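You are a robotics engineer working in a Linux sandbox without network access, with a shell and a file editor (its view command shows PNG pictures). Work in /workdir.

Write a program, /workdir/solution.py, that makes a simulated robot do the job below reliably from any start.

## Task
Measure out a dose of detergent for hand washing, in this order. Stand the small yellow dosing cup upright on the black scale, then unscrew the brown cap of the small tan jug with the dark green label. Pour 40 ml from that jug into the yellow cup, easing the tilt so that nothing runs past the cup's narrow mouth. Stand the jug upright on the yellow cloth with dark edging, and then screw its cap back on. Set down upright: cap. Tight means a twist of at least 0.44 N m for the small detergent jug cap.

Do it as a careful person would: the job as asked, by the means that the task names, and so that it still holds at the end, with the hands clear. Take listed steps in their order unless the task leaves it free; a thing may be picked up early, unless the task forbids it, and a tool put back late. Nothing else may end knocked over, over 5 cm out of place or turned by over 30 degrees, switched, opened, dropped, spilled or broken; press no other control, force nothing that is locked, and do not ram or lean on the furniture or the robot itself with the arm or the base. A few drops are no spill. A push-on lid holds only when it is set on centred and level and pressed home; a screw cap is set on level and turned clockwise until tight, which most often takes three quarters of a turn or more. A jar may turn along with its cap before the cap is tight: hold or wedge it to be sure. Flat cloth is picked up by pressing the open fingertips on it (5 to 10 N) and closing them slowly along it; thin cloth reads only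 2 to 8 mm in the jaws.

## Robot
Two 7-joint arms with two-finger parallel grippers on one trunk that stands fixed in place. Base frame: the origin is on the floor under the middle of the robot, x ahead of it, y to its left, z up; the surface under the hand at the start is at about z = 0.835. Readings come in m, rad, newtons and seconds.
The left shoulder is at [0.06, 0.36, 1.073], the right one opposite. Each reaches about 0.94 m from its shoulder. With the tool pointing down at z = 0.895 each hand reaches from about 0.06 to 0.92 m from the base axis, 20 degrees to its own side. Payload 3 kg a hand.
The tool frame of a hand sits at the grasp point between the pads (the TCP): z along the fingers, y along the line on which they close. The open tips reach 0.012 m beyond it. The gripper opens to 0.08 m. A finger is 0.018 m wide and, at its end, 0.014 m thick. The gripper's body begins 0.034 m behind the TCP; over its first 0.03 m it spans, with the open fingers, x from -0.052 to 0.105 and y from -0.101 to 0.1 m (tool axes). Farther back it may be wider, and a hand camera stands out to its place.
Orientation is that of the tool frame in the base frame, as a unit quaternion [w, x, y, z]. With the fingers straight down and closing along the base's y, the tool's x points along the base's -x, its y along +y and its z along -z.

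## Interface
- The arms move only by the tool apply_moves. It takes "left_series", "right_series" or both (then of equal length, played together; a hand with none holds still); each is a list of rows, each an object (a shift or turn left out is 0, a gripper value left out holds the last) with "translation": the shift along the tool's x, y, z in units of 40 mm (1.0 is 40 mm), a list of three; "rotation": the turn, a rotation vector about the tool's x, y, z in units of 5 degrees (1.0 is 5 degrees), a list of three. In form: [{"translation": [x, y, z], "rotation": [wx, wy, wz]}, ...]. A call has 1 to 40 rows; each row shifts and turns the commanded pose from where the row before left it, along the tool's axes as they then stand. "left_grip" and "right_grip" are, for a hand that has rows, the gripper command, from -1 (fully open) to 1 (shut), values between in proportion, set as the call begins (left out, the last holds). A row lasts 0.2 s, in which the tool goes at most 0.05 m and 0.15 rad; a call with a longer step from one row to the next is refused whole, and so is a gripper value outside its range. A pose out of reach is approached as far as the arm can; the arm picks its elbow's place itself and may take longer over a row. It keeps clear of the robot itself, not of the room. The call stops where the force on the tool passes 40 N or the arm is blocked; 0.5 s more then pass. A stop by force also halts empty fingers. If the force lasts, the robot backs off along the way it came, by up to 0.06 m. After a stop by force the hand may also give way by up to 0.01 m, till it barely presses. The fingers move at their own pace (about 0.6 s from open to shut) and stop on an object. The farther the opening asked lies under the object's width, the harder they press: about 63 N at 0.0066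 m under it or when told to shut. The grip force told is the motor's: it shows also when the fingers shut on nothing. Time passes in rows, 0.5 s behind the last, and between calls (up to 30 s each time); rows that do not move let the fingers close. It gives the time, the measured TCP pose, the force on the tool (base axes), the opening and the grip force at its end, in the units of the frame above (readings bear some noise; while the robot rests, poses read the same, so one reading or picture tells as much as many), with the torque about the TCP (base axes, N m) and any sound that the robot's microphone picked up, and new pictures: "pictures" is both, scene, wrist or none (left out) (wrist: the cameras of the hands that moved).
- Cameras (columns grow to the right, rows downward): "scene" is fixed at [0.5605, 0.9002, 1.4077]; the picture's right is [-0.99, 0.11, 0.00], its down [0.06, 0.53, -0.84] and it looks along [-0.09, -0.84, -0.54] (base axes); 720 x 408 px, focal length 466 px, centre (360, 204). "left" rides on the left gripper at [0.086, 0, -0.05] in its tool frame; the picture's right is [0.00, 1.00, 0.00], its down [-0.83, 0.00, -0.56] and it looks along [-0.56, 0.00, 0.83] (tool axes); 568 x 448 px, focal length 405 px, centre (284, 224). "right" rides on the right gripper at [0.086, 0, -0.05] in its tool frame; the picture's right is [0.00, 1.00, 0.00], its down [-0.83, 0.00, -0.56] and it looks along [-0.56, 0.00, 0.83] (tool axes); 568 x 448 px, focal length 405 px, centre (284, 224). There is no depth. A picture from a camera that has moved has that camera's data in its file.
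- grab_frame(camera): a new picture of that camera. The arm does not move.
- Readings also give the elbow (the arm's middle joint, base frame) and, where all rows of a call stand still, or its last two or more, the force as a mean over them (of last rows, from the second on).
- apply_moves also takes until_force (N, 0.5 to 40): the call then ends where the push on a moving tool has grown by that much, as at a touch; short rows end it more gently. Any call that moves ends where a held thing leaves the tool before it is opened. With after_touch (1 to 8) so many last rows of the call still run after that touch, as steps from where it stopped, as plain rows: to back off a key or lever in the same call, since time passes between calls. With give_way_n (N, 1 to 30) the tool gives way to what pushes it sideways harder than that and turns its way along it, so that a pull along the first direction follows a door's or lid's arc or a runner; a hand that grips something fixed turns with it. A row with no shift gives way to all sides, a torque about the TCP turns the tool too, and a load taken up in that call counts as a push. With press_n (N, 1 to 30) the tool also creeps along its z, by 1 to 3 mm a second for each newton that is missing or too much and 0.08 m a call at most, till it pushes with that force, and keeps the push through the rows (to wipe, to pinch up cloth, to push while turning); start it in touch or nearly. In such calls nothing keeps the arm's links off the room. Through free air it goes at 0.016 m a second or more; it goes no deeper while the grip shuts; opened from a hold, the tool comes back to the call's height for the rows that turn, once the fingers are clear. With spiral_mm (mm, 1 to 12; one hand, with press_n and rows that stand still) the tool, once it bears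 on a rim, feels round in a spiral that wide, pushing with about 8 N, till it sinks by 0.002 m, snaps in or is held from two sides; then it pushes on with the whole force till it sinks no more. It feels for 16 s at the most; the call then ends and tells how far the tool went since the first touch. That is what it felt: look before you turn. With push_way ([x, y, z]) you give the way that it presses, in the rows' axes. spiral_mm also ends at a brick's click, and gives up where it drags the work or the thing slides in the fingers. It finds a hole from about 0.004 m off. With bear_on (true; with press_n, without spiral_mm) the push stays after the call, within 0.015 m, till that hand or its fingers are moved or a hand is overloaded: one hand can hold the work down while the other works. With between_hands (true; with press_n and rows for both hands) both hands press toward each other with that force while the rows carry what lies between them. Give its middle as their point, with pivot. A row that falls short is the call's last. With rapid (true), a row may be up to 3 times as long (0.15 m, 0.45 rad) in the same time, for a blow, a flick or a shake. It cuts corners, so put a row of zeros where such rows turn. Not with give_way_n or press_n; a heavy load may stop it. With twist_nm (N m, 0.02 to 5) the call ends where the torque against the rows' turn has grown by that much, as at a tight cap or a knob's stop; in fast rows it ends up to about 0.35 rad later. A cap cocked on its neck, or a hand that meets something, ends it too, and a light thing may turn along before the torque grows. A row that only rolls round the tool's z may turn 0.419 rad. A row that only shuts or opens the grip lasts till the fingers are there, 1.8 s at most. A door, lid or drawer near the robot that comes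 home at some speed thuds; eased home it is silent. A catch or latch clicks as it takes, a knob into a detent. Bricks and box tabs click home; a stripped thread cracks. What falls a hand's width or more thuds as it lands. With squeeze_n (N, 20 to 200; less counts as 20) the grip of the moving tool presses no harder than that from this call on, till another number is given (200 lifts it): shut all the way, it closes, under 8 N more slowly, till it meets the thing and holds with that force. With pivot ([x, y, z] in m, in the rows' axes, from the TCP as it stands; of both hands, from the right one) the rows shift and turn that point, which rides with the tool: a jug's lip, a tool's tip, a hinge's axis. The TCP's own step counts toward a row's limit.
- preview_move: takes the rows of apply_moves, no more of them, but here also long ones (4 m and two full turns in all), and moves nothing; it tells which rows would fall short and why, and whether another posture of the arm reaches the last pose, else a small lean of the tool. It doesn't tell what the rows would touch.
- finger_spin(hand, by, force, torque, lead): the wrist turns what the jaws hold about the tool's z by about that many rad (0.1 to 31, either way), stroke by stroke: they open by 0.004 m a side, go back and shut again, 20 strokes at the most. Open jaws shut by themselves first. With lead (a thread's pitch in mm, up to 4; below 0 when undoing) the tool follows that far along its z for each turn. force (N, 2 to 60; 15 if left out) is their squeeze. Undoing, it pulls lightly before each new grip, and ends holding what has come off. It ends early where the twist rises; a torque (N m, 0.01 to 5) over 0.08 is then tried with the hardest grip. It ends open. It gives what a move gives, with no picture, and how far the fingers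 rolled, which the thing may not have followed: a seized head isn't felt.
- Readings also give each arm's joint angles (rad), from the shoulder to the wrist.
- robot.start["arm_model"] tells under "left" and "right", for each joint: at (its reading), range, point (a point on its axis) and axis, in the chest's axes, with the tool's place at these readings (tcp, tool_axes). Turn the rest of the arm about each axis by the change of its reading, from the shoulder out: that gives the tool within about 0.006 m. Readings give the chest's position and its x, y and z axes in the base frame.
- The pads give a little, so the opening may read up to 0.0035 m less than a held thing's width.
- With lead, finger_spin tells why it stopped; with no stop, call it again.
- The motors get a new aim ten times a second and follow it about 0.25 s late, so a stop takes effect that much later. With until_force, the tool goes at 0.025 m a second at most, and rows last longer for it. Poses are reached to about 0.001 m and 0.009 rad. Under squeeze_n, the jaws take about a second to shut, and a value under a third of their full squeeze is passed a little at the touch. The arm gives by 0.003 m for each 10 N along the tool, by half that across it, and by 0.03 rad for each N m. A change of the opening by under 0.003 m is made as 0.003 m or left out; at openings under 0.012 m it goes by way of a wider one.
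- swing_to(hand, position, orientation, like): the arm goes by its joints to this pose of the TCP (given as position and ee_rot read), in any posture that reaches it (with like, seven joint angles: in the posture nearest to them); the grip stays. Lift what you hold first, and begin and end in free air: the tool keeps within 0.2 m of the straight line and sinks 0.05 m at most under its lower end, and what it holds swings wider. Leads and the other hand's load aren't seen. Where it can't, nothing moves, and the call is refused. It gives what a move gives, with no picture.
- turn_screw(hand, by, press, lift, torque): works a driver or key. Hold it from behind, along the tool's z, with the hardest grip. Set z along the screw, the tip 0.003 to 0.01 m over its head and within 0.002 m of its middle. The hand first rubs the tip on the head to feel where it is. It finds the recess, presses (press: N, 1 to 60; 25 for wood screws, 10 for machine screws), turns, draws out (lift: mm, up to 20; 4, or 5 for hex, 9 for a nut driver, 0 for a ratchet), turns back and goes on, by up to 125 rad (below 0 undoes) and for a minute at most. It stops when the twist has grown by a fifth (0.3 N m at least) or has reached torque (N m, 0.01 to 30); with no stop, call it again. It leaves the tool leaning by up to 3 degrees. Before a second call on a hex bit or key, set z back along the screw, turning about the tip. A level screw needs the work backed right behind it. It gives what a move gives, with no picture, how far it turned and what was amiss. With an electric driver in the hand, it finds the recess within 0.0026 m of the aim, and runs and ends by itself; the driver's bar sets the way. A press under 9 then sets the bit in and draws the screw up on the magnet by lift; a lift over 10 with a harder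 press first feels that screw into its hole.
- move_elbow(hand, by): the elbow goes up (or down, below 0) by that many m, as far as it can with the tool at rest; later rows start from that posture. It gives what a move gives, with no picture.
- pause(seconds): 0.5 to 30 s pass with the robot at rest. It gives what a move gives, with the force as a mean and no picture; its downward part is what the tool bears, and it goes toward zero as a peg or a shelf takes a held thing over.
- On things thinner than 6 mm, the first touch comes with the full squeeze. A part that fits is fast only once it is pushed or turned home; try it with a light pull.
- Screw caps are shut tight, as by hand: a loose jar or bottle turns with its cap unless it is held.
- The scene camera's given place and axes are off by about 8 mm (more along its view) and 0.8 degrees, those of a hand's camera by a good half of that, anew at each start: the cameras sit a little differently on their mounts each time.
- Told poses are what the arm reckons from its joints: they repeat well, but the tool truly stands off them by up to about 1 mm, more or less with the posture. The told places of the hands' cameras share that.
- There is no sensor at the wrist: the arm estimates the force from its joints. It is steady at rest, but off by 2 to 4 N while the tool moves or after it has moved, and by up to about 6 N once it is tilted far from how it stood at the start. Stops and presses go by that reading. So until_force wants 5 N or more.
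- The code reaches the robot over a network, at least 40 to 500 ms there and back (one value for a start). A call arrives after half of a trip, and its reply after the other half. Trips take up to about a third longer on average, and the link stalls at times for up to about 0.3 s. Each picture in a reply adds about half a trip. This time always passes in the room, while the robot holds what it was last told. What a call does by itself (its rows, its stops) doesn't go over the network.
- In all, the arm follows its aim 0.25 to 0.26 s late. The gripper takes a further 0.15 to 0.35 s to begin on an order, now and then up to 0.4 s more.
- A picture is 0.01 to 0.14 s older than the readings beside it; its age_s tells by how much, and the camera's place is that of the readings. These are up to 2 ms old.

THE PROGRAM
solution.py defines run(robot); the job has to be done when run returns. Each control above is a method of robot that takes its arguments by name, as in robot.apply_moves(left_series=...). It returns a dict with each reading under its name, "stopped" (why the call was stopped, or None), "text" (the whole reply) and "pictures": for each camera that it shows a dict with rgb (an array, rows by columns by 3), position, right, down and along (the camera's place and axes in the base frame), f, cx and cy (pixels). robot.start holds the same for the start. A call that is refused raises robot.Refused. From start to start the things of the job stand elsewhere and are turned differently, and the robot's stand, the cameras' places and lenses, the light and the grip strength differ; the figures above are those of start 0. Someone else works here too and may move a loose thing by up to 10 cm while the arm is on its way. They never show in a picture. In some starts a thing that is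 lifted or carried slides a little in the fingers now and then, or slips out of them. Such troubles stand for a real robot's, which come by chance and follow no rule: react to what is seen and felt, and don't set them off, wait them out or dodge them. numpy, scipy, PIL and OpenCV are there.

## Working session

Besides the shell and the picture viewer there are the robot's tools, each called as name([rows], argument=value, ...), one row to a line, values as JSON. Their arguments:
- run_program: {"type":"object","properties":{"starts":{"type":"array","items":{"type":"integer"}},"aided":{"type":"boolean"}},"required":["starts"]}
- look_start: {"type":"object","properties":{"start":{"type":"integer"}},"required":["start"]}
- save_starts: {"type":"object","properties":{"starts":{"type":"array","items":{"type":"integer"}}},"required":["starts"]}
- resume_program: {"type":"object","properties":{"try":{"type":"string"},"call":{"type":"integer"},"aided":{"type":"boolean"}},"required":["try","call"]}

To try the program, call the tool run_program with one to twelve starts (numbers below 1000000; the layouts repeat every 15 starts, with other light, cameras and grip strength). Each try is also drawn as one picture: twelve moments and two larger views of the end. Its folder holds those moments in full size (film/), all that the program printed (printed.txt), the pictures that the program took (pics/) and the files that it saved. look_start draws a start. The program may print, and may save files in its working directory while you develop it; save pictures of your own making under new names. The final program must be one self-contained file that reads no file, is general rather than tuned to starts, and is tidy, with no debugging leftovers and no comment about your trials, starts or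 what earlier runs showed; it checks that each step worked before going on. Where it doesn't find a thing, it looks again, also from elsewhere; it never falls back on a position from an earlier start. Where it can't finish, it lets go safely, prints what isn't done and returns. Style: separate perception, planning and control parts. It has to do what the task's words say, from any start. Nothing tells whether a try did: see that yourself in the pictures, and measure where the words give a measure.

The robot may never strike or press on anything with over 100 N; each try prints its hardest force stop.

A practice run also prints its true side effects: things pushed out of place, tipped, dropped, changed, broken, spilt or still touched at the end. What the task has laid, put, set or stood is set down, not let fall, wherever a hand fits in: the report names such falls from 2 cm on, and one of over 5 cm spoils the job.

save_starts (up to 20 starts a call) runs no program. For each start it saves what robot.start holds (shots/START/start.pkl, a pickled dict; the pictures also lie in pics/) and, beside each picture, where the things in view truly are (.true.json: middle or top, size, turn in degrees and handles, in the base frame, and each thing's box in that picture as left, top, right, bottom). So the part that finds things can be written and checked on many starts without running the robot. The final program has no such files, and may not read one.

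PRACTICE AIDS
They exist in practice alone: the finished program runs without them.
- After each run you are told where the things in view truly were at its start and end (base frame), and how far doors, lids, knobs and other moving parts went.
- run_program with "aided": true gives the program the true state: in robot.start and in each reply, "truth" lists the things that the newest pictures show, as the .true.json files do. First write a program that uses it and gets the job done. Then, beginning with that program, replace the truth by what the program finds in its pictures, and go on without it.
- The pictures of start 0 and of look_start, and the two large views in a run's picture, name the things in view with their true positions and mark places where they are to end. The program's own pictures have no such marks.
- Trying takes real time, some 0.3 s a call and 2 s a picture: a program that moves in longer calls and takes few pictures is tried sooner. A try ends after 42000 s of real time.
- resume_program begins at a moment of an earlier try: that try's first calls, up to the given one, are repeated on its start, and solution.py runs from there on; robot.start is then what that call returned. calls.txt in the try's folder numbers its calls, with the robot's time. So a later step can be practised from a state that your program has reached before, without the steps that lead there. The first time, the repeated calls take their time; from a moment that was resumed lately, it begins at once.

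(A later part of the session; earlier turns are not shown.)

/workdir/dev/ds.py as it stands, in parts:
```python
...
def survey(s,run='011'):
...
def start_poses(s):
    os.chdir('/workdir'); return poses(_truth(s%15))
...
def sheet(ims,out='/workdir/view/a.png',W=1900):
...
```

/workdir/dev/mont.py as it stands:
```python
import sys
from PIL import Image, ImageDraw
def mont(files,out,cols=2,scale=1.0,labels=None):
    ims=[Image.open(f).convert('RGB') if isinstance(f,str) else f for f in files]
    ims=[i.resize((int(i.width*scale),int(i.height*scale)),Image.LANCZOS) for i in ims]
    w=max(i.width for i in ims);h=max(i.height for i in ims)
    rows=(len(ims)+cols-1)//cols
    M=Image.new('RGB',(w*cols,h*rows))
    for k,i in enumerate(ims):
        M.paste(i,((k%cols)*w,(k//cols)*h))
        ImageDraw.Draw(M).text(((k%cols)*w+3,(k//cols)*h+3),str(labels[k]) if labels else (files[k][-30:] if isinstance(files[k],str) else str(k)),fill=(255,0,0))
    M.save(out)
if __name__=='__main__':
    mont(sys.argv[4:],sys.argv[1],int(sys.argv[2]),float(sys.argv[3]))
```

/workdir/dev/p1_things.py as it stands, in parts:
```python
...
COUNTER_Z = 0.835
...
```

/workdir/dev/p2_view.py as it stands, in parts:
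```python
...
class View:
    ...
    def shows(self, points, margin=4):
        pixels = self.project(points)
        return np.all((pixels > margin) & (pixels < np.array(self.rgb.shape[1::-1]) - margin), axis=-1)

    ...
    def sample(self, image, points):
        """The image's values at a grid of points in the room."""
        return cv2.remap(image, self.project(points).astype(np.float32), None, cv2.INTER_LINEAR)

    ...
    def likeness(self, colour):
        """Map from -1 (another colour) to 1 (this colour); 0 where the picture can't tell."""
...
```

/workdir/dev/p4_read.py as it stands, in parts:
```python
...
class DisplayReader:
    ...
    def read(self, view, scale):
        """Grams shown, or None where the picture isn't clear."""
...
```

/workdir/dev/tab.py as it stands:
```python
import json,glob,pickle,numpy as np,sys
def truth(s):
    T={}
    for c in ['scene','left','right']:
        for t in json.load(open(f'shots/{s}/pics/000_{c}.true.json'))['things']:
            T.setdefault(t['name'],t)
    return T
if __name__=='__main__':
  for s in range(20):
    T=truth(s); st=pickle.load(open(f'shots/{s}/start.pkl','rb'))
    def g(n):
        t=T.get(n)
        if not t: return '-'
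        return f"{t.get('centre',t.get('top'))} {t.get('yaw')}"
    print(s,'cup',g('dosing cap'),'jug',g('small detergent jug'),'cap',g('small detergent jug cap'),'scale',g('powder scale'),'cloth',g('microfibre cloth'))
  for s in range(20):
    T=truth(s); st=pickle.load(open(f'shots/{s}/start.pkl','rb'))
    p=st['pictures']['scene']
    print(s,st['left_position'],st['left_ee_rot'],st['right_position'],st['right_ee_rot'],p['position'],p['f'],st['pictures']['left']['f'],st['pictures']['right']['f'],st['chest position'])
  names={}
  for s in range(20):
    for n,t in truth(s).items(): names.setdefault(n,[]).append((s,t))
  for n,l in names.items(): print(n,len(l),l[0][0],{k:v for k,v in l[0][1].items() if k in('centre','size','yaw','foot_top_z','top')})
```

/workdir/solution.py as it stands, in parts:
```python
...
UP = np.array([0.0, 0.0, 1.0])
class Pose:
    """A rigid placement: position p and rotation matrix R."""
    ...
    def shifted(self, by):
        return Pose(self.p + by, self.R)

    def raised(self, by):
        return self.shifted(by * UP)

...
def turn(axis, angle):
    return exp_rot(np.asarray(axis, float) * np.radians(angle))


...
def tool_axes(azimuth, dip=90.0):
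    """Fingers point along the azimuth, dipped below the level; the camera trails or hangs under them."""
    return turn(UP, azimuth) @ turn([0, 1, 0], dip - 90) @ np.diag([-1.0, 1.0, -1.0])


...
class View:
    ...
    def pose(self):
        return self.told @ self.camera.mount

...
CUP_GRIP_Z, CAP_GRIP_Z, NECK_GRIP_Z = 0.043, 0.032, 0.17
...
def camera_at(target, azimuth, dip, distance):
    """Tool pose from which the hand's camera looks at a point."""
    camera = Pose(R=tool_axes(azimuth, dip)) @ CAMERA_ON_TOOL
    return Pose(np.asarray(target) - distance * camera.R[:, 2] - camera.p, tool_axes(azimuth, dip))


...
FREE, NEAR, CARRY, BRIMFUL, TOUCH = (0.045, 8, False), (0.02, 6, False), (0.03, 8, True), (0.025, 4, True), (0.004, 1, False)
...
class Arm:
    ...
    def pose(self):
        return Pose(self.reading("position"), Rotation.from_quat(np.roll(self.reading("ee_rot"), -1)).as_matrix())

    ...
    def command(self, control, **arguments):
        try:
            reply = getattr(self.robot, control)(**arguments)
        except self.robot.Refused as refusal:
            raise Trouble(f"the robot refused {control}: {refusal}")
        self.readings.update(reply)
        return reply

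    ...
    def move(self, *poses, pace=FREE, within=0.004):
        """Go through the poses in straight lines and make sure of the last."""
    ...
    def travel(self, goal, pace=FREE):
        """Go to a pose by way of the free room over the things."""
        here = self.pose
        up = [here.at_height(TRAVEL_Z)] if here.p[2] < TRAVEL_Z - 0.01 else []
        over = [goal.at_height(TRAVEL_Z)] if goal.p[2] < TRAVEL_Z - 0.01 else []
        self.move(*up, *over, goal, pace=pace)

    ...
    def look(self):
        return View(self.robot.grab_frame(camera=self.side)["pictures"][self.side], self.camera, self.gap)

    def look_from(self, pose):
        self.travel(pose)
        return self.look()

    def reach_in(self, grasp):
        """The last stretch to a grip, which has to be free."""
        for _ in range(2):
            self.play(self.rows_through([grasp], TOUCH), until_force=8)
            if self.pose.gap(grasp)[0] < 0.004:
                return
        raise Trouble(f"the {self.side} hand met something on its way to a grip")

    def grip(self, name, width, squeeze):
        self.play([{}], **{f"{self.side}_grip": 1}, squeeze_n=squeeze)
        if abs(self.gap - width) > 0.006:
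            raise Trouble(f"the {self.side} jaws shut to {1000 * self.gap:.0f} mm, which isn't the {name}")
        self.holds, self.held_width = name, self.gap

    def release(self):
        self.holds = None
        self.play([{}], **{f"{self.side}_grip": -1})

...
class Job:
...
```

```bash
cd /workdir; ls runs/014_start2/film; cat runs/013_start0/*.txt | grep -v '^ *[0-9]' | head -30
```

```text
00_0s.png
01_20s.png
02_43s.png
03_61s.png
04_80s.png
05_121s.png
06_149s.png
07_179s.png
08_209s.png
09_246s.png
10_290s.png
11_352s.png
   find SCALE_LOOK v 8 ([1.8, 1.9, 0.0], -0.2, 'lean', 0.0) true [0.445 0.4   0.835] 0 0
   find CUP_LOOK v 8 ([2.2, 1.8, 0.0], 0.0, 'lean', 0.0) true [0.57  0.273 0.835] 0 0
done survey 22.6
   confirm CUP_LOOK v 9 ([2.8, -0.1, 0.0], 0.0, 'lean', 0.0) true [0.57  0.273 0.835] 0 0
   confirm CUP_LOOK v 10 ([3.3, 0.1, 0.0], 0.0, 'lean', 0.0) true [0.57  0.273 0.835] 0 0
   confirm CUP_LOOK v 11 ([2.8, 1.7, 0.0], 0.0, 'lean', 0.0) true [0.547 0.403 0.853] 0 0
done cup_onto_scale 44.2
   confirm SHUT_JUG_LOOK v 16 ([2.8, 2.5, 2.0], -0.7, 'lean', 2.0) true [0.484 0.149 0.835] -90 0
  call 58 finger_spin 112.3 it has come off its thread and is still held {}
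done unscrew 121.8
  call 64 apply_moves 133.0 stopped in row 16 (right hand): the held thing left the tool; the commanded pose is now the measured one {'heard': 'thud'}
TROUBLE pour the cap slipped out of the right hand 133.0
```

```bash
cd /workdir; tail -3 runs/014_start2/calls.txt; cat dev/p[0-9]_*.py > solution.py; cat >> solution.py <<'E'

def run(robot):
    job = Job(robot); left = job.left
    cup = Pose([0.497, 0.503, 0.853])
    for az, dip in ((0, 120), (60, 112)):
        left.look_from(camera_at(cup.p + 0.03 * UP, az, dip, 0.2))
    grasp = Pose(cup.p + CUP_GRIP_Z * UP, tool_axes(0, 60))
    left.travel(grasp.raised(0.05)); left.reach_in(grasp); left.grip("cup", 0.055, 20)
    left.move(grasp.raised(0.15), pace=NEAR)
    p = grasp.raised(0.15).shifted([0, -0.2, 0]).p
    left.move(Pose(p, grasp.R), pace=NEAR)
    left.move(Pose(p, tool_axes(0, 20)), pace=NEAR)
    left.move(Pose(p, tool_axes(0, 20)) @ Pose(R=turn(UP, -70)), pace=NEAR)
    left.move(Pose(p, tool_axes(0, 20)) @ Pose(R=turn(UP, -140)), pace=NEAR)
    left.command("pause", seconds=8)
    left.look()
E
```

```text
222 345.5 s grab_frame
223 348.7 s apply_moves
224 352.2 s apply_moves
```

resume_program(try="014_start2", call=224, aided=true)

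```text
start 2: the program ran to its end; ended at 394 s after 14 calls; force stops 0; side effects: dosing cap tipped; spilled 37 ml or g; dosing cap is still touched; something was spilt; picture: runs/015_start2/film.png
truly, at the start (base frame, m): dosing cap middle [0.422, 0.302, 0.864], turned -6.0 degrees; powder scale pan top [0.498, 0.5, 0.853], turned -90.0 degrees; small detergent jug middle [0.492, 0.195, 0.923], turned 9.0 degrees; microfibre cloth middle [0.501, 0.08, 0.844], its own corners [[0.449, 0.029, 0.838], [0.615, 0.056, 0.841], [0.555, 0.151, 0.839], [0.391, 0.13, 0.838]], 45% lying open; small detergent jug cap middle [0.474, 0.192, 1.019], turned 9.0 degrees; spray can cap middle [0.472, -0.092, 0.968], turned 70.0 degrees; face mist nozzle middle [0.472, -0.092, 0.964], slid to -0.0 (shut 0.0, open 0.004); powder scale tare button middle [0.394, 0.445, 0.854], slid to -0.0 (shut 0.0, open 0.002); powder scale middle [0.48, 0.5, 0.844], turned -90.0 degrees; spray can middle [0.472, -0.092, 0.895], turned 70.0 degrees; detergent jug cap middle [0.427, -0.262, 1.076], turned -97.0 degrees; hand wash bottle pump middle [0.74, 0.535, 0.996], slid to -0.0 (shut 0.0, open 0.013); wax tin middle [0.67, 0.46, 0.848], turned -90.0 degrees; wax tin middle [0.682, 0.395, 0.848], turned -90.0 degrees; sponge middle [0.64, 0.3, 0.851]
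truly, at the end (base frame, m): dosing cap middle [0.51, 0.298, 1.047], turned 67.0 degrees; powder scale pan top [0.498, 0.5, 0.853], turned -90.0 degrees; small detergent jug middle [0.482, 0.091, 0.935], turned -71.0 degrees; microfibre cloth middle [0.503, 0.081, 0.843], its own corners [[0.454, 0.028, 0.838], [0.617, 0.064, 0.841], [0.553, 0.154, 0.839], [0.39, 0.124, 0.838]], 45% lying open; detergent jug cap middle [0.427, -0.262, 1.076], turned -97.0 degrees; small detergent jug cap middle [0.478, 0.118, 1.029], turned 119.0 degrees; sponge middle [0.64, 0.3, 0.851]; powder scale tare button middle [0.394, 0.445, 0.854], slid to -0.0 (shut 0.0, open 0.002); spray can cap middle [0.472, -0.092, 0.968], turned 70.0 degrees; wax tin middle [0.694, 0.33, 0.848], turned -90.0 degrees; powder scale middle [0.48, 0.5, 0.844], turned -90.0 degrees; face mist nozzle middle [0.472, -0.092, 0.964], slid to -0.0 (shut 0.0, open 0.004); wax tin middle [0.682, 0.395, 0.848], turned -90.0 degrees; wax tin middle [0.67, 0.46, 0.848], turned -90.0 degrees; spray bottle middle [0.77, 0.22, 0.97], turned 110.0 degrees; big detergent jug middle [0.423, -0.291, 0.952], turned -97.0 degrees
truly, parts that move: face mist nozzle slides from 0 (shut) to 4 (open) mm: -0 at the start, -0 to -0 on the way, -0 at the end; powder scale tare button slides from 0 (shut) to 2 (open) mm: -0 at the start, -0 to -0 on the way, -0 at the end; hand wash bottle pump slides from 0 (shut) to 13 (open) mm: -0 at the start, -0 to -0 on the way, -0 at the end; electric toothbrush power button slides from 0 (shut) to 2 (open) mm: -0 at the start, -0 to -0 on the way, -0 at the end; wax warmer dial turns from 0 (shut) to 120 (open) degrees: 0 at the start, 0 to 0 on the way, 0 at the end
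```

```bash
cd /workdir; ls runs/015_start2/pics; grep -E "^(back|final)" runs/014_start2/printed.txt; python3 dev/mont.py view/a.png 3 1.1 $(ls runs/015_start2/pics/*_left.png | tail -3)
```

```text
259_left.json
259_left.png
261_left.json
261_left.png
273_left.json
273_left.png
back 234.0 69.95 56
back 236.1 69.95 56
back 238.2 69.95 56
final 56 16
```

View /workdir/view/a.png

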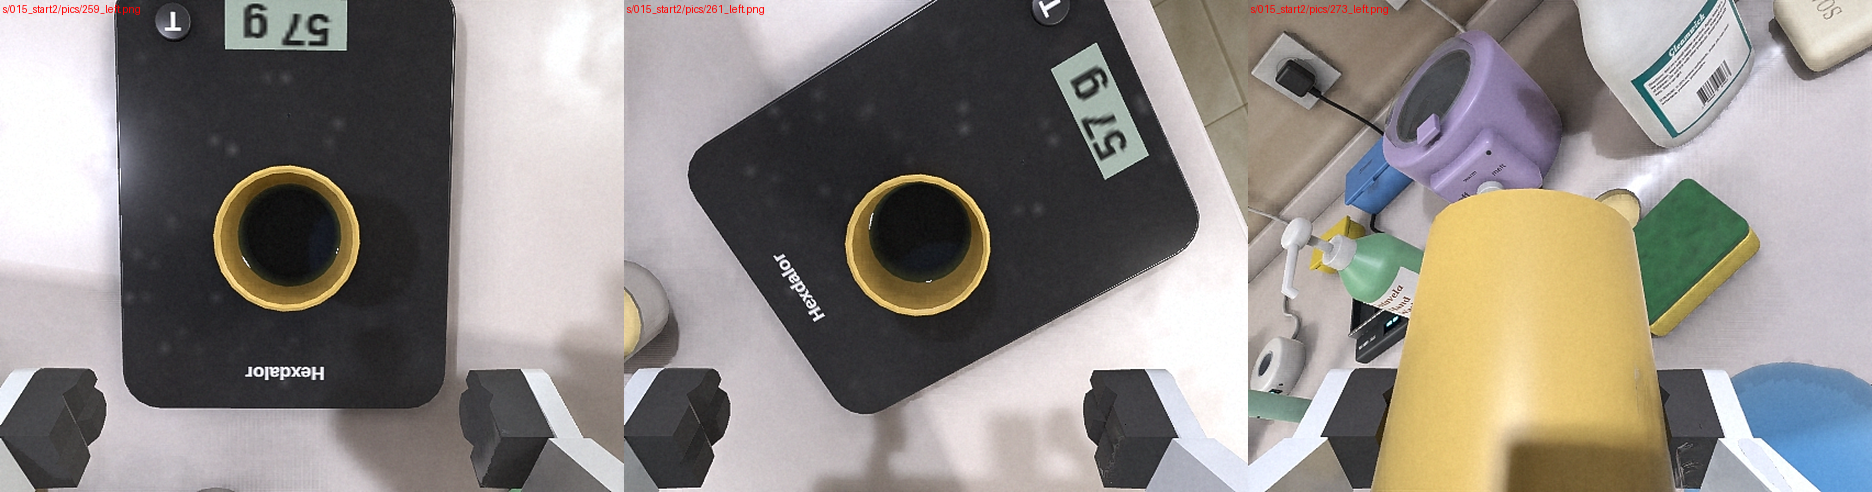

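```bash
cd /workdir; tail -2 runs/015_start2/calls.txt; cat dev/p[0-9]_*.py > solution.py; cat >> solution.py <<'E'

def run(robot):
    job = Job(robot); left = job.left
    left.move(left.pose @ Pose(R=turn(UP, -30)), pace=NEAR)
    for _ in range(4):
        left.command("pause", seconds=30)
E
```

```text
237 393.2 s pause
238 393.4 s grab_frame
```

resume_program(try="015_start2", call=238)

```text
start 2: the program ran to its end; ended at 519 s after 5 calls; force stops 0; side effects: dosing cap tipped; spilled 37 ml or g; dosing cap is still touched; something was spilt; picture: runs/016_start2/film.png
truly, at the start (base frame, m): dosing cap middle [0.422, 0.302, 0.864], turned -6.0 degrees; powder scale pan top [0.498, 0.5, 0.853], turned -90.0 degrees; small detergent jug middle [0.492, 0.195, 0.923], turned 9.0 degrees; microfibre cloth middle [0.501, 0.08, 0.844], its own corners [[0.449, 0.029, 0.838], [0.615, 0.056, 0.841], [0.555, 0.151, 0.839], [0.391, 0.13, 0.838]], 45% lying open; small detergent jug cap middle [0.474, 0.192, 1.019], turned 9.0 degrees; spray can cap middle [0.472, -0.092, 0.968], turned 70.0 degrees; face mist nozzle middle [0.472, -0.092, 0.964], slid to -0.0 (shut 0.0, open 0.004); powder scale tare button middle [0.394, 0.445, 0.854], slid to -0.0 (shut 0.0, open 0.002); powder scale middle [0.48, 0.5, 0.844], turned -90.0 degrees; spray can middle [0.472, -0.092, 0.895], turned 70.0 degrees; detergent jug cap middle [0.427, -0.262, 1.076], turned -97.0 degrees; hand wash bottle pump middle [0.74, 0.535, 0.996], slid to -0.0 (shut 0.0, open 0.013); wax tin middle [0.67, 0.46, 0.848], turned -90.0 degrees; wax tin middle [0.682, 0.395, 0.848], turned -90.0 degrees; sponge middle [0.64, 0.3, 0.851]
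truly, at the end (base frame, m): dosing cap middle [0.511, 0.302, 1.048], turned 47.0 degrees; powder scale pan top [0.498, 0.5, 0.853], turned -90.0 degrees; small detergent jug middle [0.482, 0.091, 0.935], turned -71.0 degrees; microfibre cloth middle [0.503, 0.081, 0.843], its own corners [[0.454, 0.028, 0.838], [0.617, 0.064, 0.841], [0.553, 0.154, 0.839], [0.39, 0.124, 0.838]], 45% lying open; detergent jug cap middle [0.427, -0.262, 1.076], turned -97.0 degrees; small detergent jug cap middle [0.478, 0.118, 1.029], turned 119.0 degrees; sponge middle [0.64, 0.3, 0.851]; powder scale tare button middle [0.394, 0.445, 0.854], slid to -0.0 (shut 0.0, open 0.002); spray can cap middle [0.472, -0.092, 0.968], turned 70.0 degrees; wax tin middle [0.694, 0.33, 0.848], turned -90.0 degrees; powder scale middle [0.48, 0.5, 0.844], turned -90.0 degrees; face mist nozzle middle [0.472, -0.092, 0.964], slid to -0.0 (shut 0.0, open 0.004); wax tin middle [0.682, 0.395, 0.848], turned -90.0 degrees; wax tin middle [0.67, 0.46, 0.848], turned -90.0 degrees; spray bottle middle [0.77, 0.22, 0.97], turned 110.0 degrees; big detergent jug middle [0.423, -0.291, 0.952], turned -97.0 degrees
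truly, parts that move: face mist nozzle slides from 0 (shut) to 4 (open) mm: -0 at the start, -0 to -0 on the way, -0 at the end; powder scale tare button slides from 0 (shut) to 2 (open) mm: -0 at the start, -0 to -0 on the way, -0 at the end; hand wash bottle pump slides from 0 (shut) to 13 (open) mm: -0 at the start, -0 to -0 on the way, -0 at the end; wax warmer dial turns from 0 (shut) to 120 (open) degrees: 0 at the start, 0 to 0 on the way, 0 at the end
```

```bash
cd /workdir; tail -1 runs/016_start2/calls.txt; cat dev/p[0-9]_*.py > solution.py; cat >> solution.py <<'E'

def run(robot):
    job = Job(robot); left = job.left
    left.move(left.pose @ Pose(R=turn(UP, 85)), pace=NEAR)
    left.move(left.pose @ Pose(R=turn(UP, 85)), pace=NEAR)
    cup = Pose([0.497, 0.503, 0.853])
    grasp = Pose(cup.p + CUP_GRIP_Z * UP, tool_axes(0, 60))
    left.move(Pose(left.pose.p, grasp.R), grasp.raised(0.12), grasp.raised(0.015), pace=NEAR)
    left.move(grasp.raised(0.001), pace=TOUCH)
    left.release()
    left.move(grasp.raised(0.06), pace=NEAR)
    left.look_from(camera_at(cup.p + [-0.04, 0, 0.03], 0, 120, 0.24))
    left.command("pause", seconds=3)
    left.look()
E
```

```text
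243 518.4 s pause
```

resume_program(try="016_start2", call=243)

```text
start 2: the program ran to its end; ended at 544 s after 10 calls; force stops 0; side effects: spilled 38 ml or g; something was spilt; picture: runs/017_start2/film.png
truly, at the start (base frame, m): dosing cap middle [0.422, 0.302, 0.864], turned -6.0 degrees; powder scale pan top [0.498, 0.5, 0.853], turned -90.0 degrees; small detergent jug middle [0.492, 0.195, 0.923], turned 9.0 degrees; microfibre cloth middle [0.501, 0.08, 0.844], its own corners [[0.449, 0.029, 0.838], [0.615, 0.056, 0.841], [0.555, 0.151, 0.839], [0.391, 0.13, 0.838]], 45% lying open; small detergent jug cap middle [0.474, 0.192, 1.019], turned 9.0 degrees; spray can cap middle [0.472, -0.092, 0.968], turned 70.0 degrees; face mist nozzle middle [0.472, -0.092, 0.964], slid to -0.0 (shut 0.0, open 0.004); powder scale tare button middle [0.394, 0.445, 0.854], slid to -0.0 (shut 0.0, open 0.002); powder scale middle [0.48, 0.5, 0.844], turned -90.0 degrees; spray can middle [0.472, -0.092, 0.895], turned 70.0 degrees; detergent jug cap middle [0.427, -0.262, 1.076], turned -97.0 degrees; hand wash bottle pump middle [0.74, 0.535, 0.996], slid to -0.0 (shut 0.0, open 0.013); wax tin middle [0.67, 0.46, 0.848], turned -90.0 degrees; wax tin middle [0.682, 0.395, 0.848], turned -90.0 degrees; sponge middle [0.64, 0.3, 0.851]
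truly, at the end (base frame, m): dosing cap middle [0.499, 0.502, 0.882], turned -2.0 degrees; powder scale pan top [0.498, 0.5, 0.853], turned -90.0 degrees; small detergent jug middle [0.482, 0.091, 0.935], turned -71.0 degrees; microfibre cloth middle [0.503, 0.081, 0.843], its own corners [[0.454, 0.028, 0.838], [0.617, 0.064, 0.841], [0.553, 0.154, 0.839], [0.39, 0.124, 0.838]], 45% lying open; detergent jug cap middle [0.427, -0.262, 1.076], turned -97.0 degrees; powder scale middle [0.48, 0.5, 0.844], turned -90.0 degrees; powder scale tare button middle [0.394, 0.445, 0.854], slid to -0.0 (shut 0.0, open 0.002); hand wash bottle pump middle [0.74, 0.535, 0.996], slid to -0.0 (shut 0.0, open 0.013); wax tin middle [0.67, 0.46, 0.848], turned -90.0 degrees; spray can cap middle [0.472, -0.092, 0.968], turned 70.0 degrees; face mist nozzle middle [0.472, -0.092, 0.964], slid to -0.0 (shut 0.0, open 0.004); wax tin middle [0.682, 0.395, 0.848], turned -90.0 degrees; hand wash bottle middle [0.75, 0.535, 0.902], turned -90.0 degrees; sponge middle [0.64, 0.3, 0.851]; wax tin middle [0.694, 0.33, 0.848], turned -90.0 degrees; big detergent jug middle [0.423, -0.291, 0.952], turned -97.0 degrees
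truly, parts that move: face mist nozzle slides from 0 (shut) to 4 (open) mm: -0 at the start, -0 to -0 on the way, -0 at the end; powder scale tare button slides from 0 (shut) to 2 (open) mm: -0 at the start, -0 to -0 on the way, -0 at the end; hand wash bottle pump slides from 0 (shut) to 13 (open) mm: -0 at the start, -0 to -0 on the way, -0 at the end; wax warmer dial turns from 0 (shut) to 120 (open) degrees: 0 at the start, 0 to 0 on the way, 0 at the end
```

```bash
cd /workdir; python3 dev/mont.py view/a.png 2 0.9 $(ls runs/017_start2/pics/*_left.png | tail -2)
```

```text
(no output)
```

View /workdir/view/a.png

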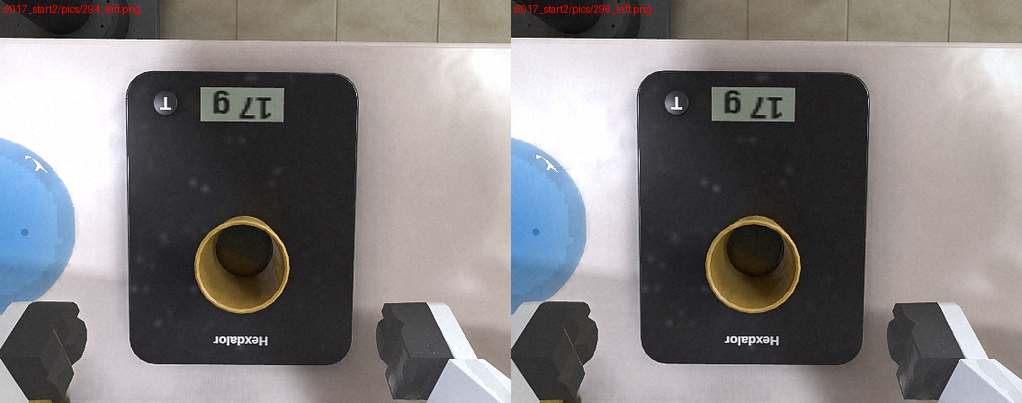

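```bash
cd /workdir/dev; cp p6_ctl.py old_p6.txt; cp p5_plan.py old_p5.txt; for r in 014_start2 014_start13; do grep -E "^(pour|back)" ../runs/$r/printed.txt | awk '$5>16 || $1=="back"' | awk '{printf "%s/%s/%s ", $2,$3,($1=="back"?$4:$5)}'; echo; done; cat > ev6.py <<'E'
exec(open('/workdir/dev/ds.py').read())
ims=[]
for s in (0,4,13):
    V=survey(s); vs=V['left']+V['right']; T=start_poses(s); c=T['cloth'].p
    steps=np.arange(-.16,.16,.001); grid=np.stack(np.meshgrid(c[0]+steps,c[1]+steps,[COUNTER_Z+.008],indexing='ij'),-1)[:,:,0]
    for v in vs:
        if v.shows(c):
            im=v.sample(v.rgb,grid).copy(); cv2.circle(im,(160,160),3,(255,0,0),-1); ims.append(im)
    y=np.max([v.sample(v.likeness('cloth'),grid) for v in vs],axis=0)>.3; b=np.mean([v.sample(v.likeness('black'),grid) for v in vs],axis=0)>0
    ims.append((np.dstack([y,y,b])*255).astype(np.uint8))
sheet(ims[:12])
E
python3 ev6.py
```

```text
186.8/70.2/17 188.1/70.45/18 189.5/70.7/20 190.8/70.95/20 192.2/71.2/22 193.7/71.45/24 195.1/71.45/26 196.5/71.45/26 197.9/71.7/26 199.3/71.95/26 200.6/72.2/27 202.0/72.45/29 203.6/72.7/29 205.0/72.95/29 206.3/73.2/32 207.6/73.2/35 209.1/73.2/38 210.4/73.2/40 211.8/73.2/42 213.2/73.2/44 214.6/73.2/44 215.9/73.2/44 217.3/73.45/45 218.9/73.7/46 220.3/73.7/49 221.6/73.7/49 222.9/73.7/49 224.3/73.95/49 225.6/74.2/49 227.0/74.45/50 228.3/74.45/50 229.7/74.7/50 231.0/74.95/52 232.4/74.95/54 234.0/69.95/56 236.1/69.95/56 238.2/69.95/56 
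172.8/73.4/17 173.8/73.65/17 174.8/73.9/18 175.8/74.15/19 176.8/74.4/20 177.8/74.65/21 178.8/74.9/23 179.8/75.15/24 180.8/75.4/25 181.8/75.65/27 182.8/75.65/29 183.8/75.65/30 184.8/75.9/30 185.8/76.15/32 186.8/76.4/35 187.8/76.4/37 188.8/76.4/38 189.8/76.4/40 190.8/76.4/41 191.8/76.4/42 192.8/76.4/43 193.8/76.4/44 194.8/76.4/45 195.8/76.4/46 196.8/76.4/46 197.8/76.65/47 198.8/76.65/47 199.9/76.9/47 200.9/77.15/49 201.9/77.15/51 202.9/76.65/51 203.9/76.65/52 204.9/76.65/52 205.9/76.65/52 206.9/76.9/52 207.8/77.15/52 208.8/77.4/53 209.8/77.4/53 210.8/77.65/54 211.8/77.65/56 213.0/72.65/56 214.8/72.65/57 216.6/72.65/57 
```

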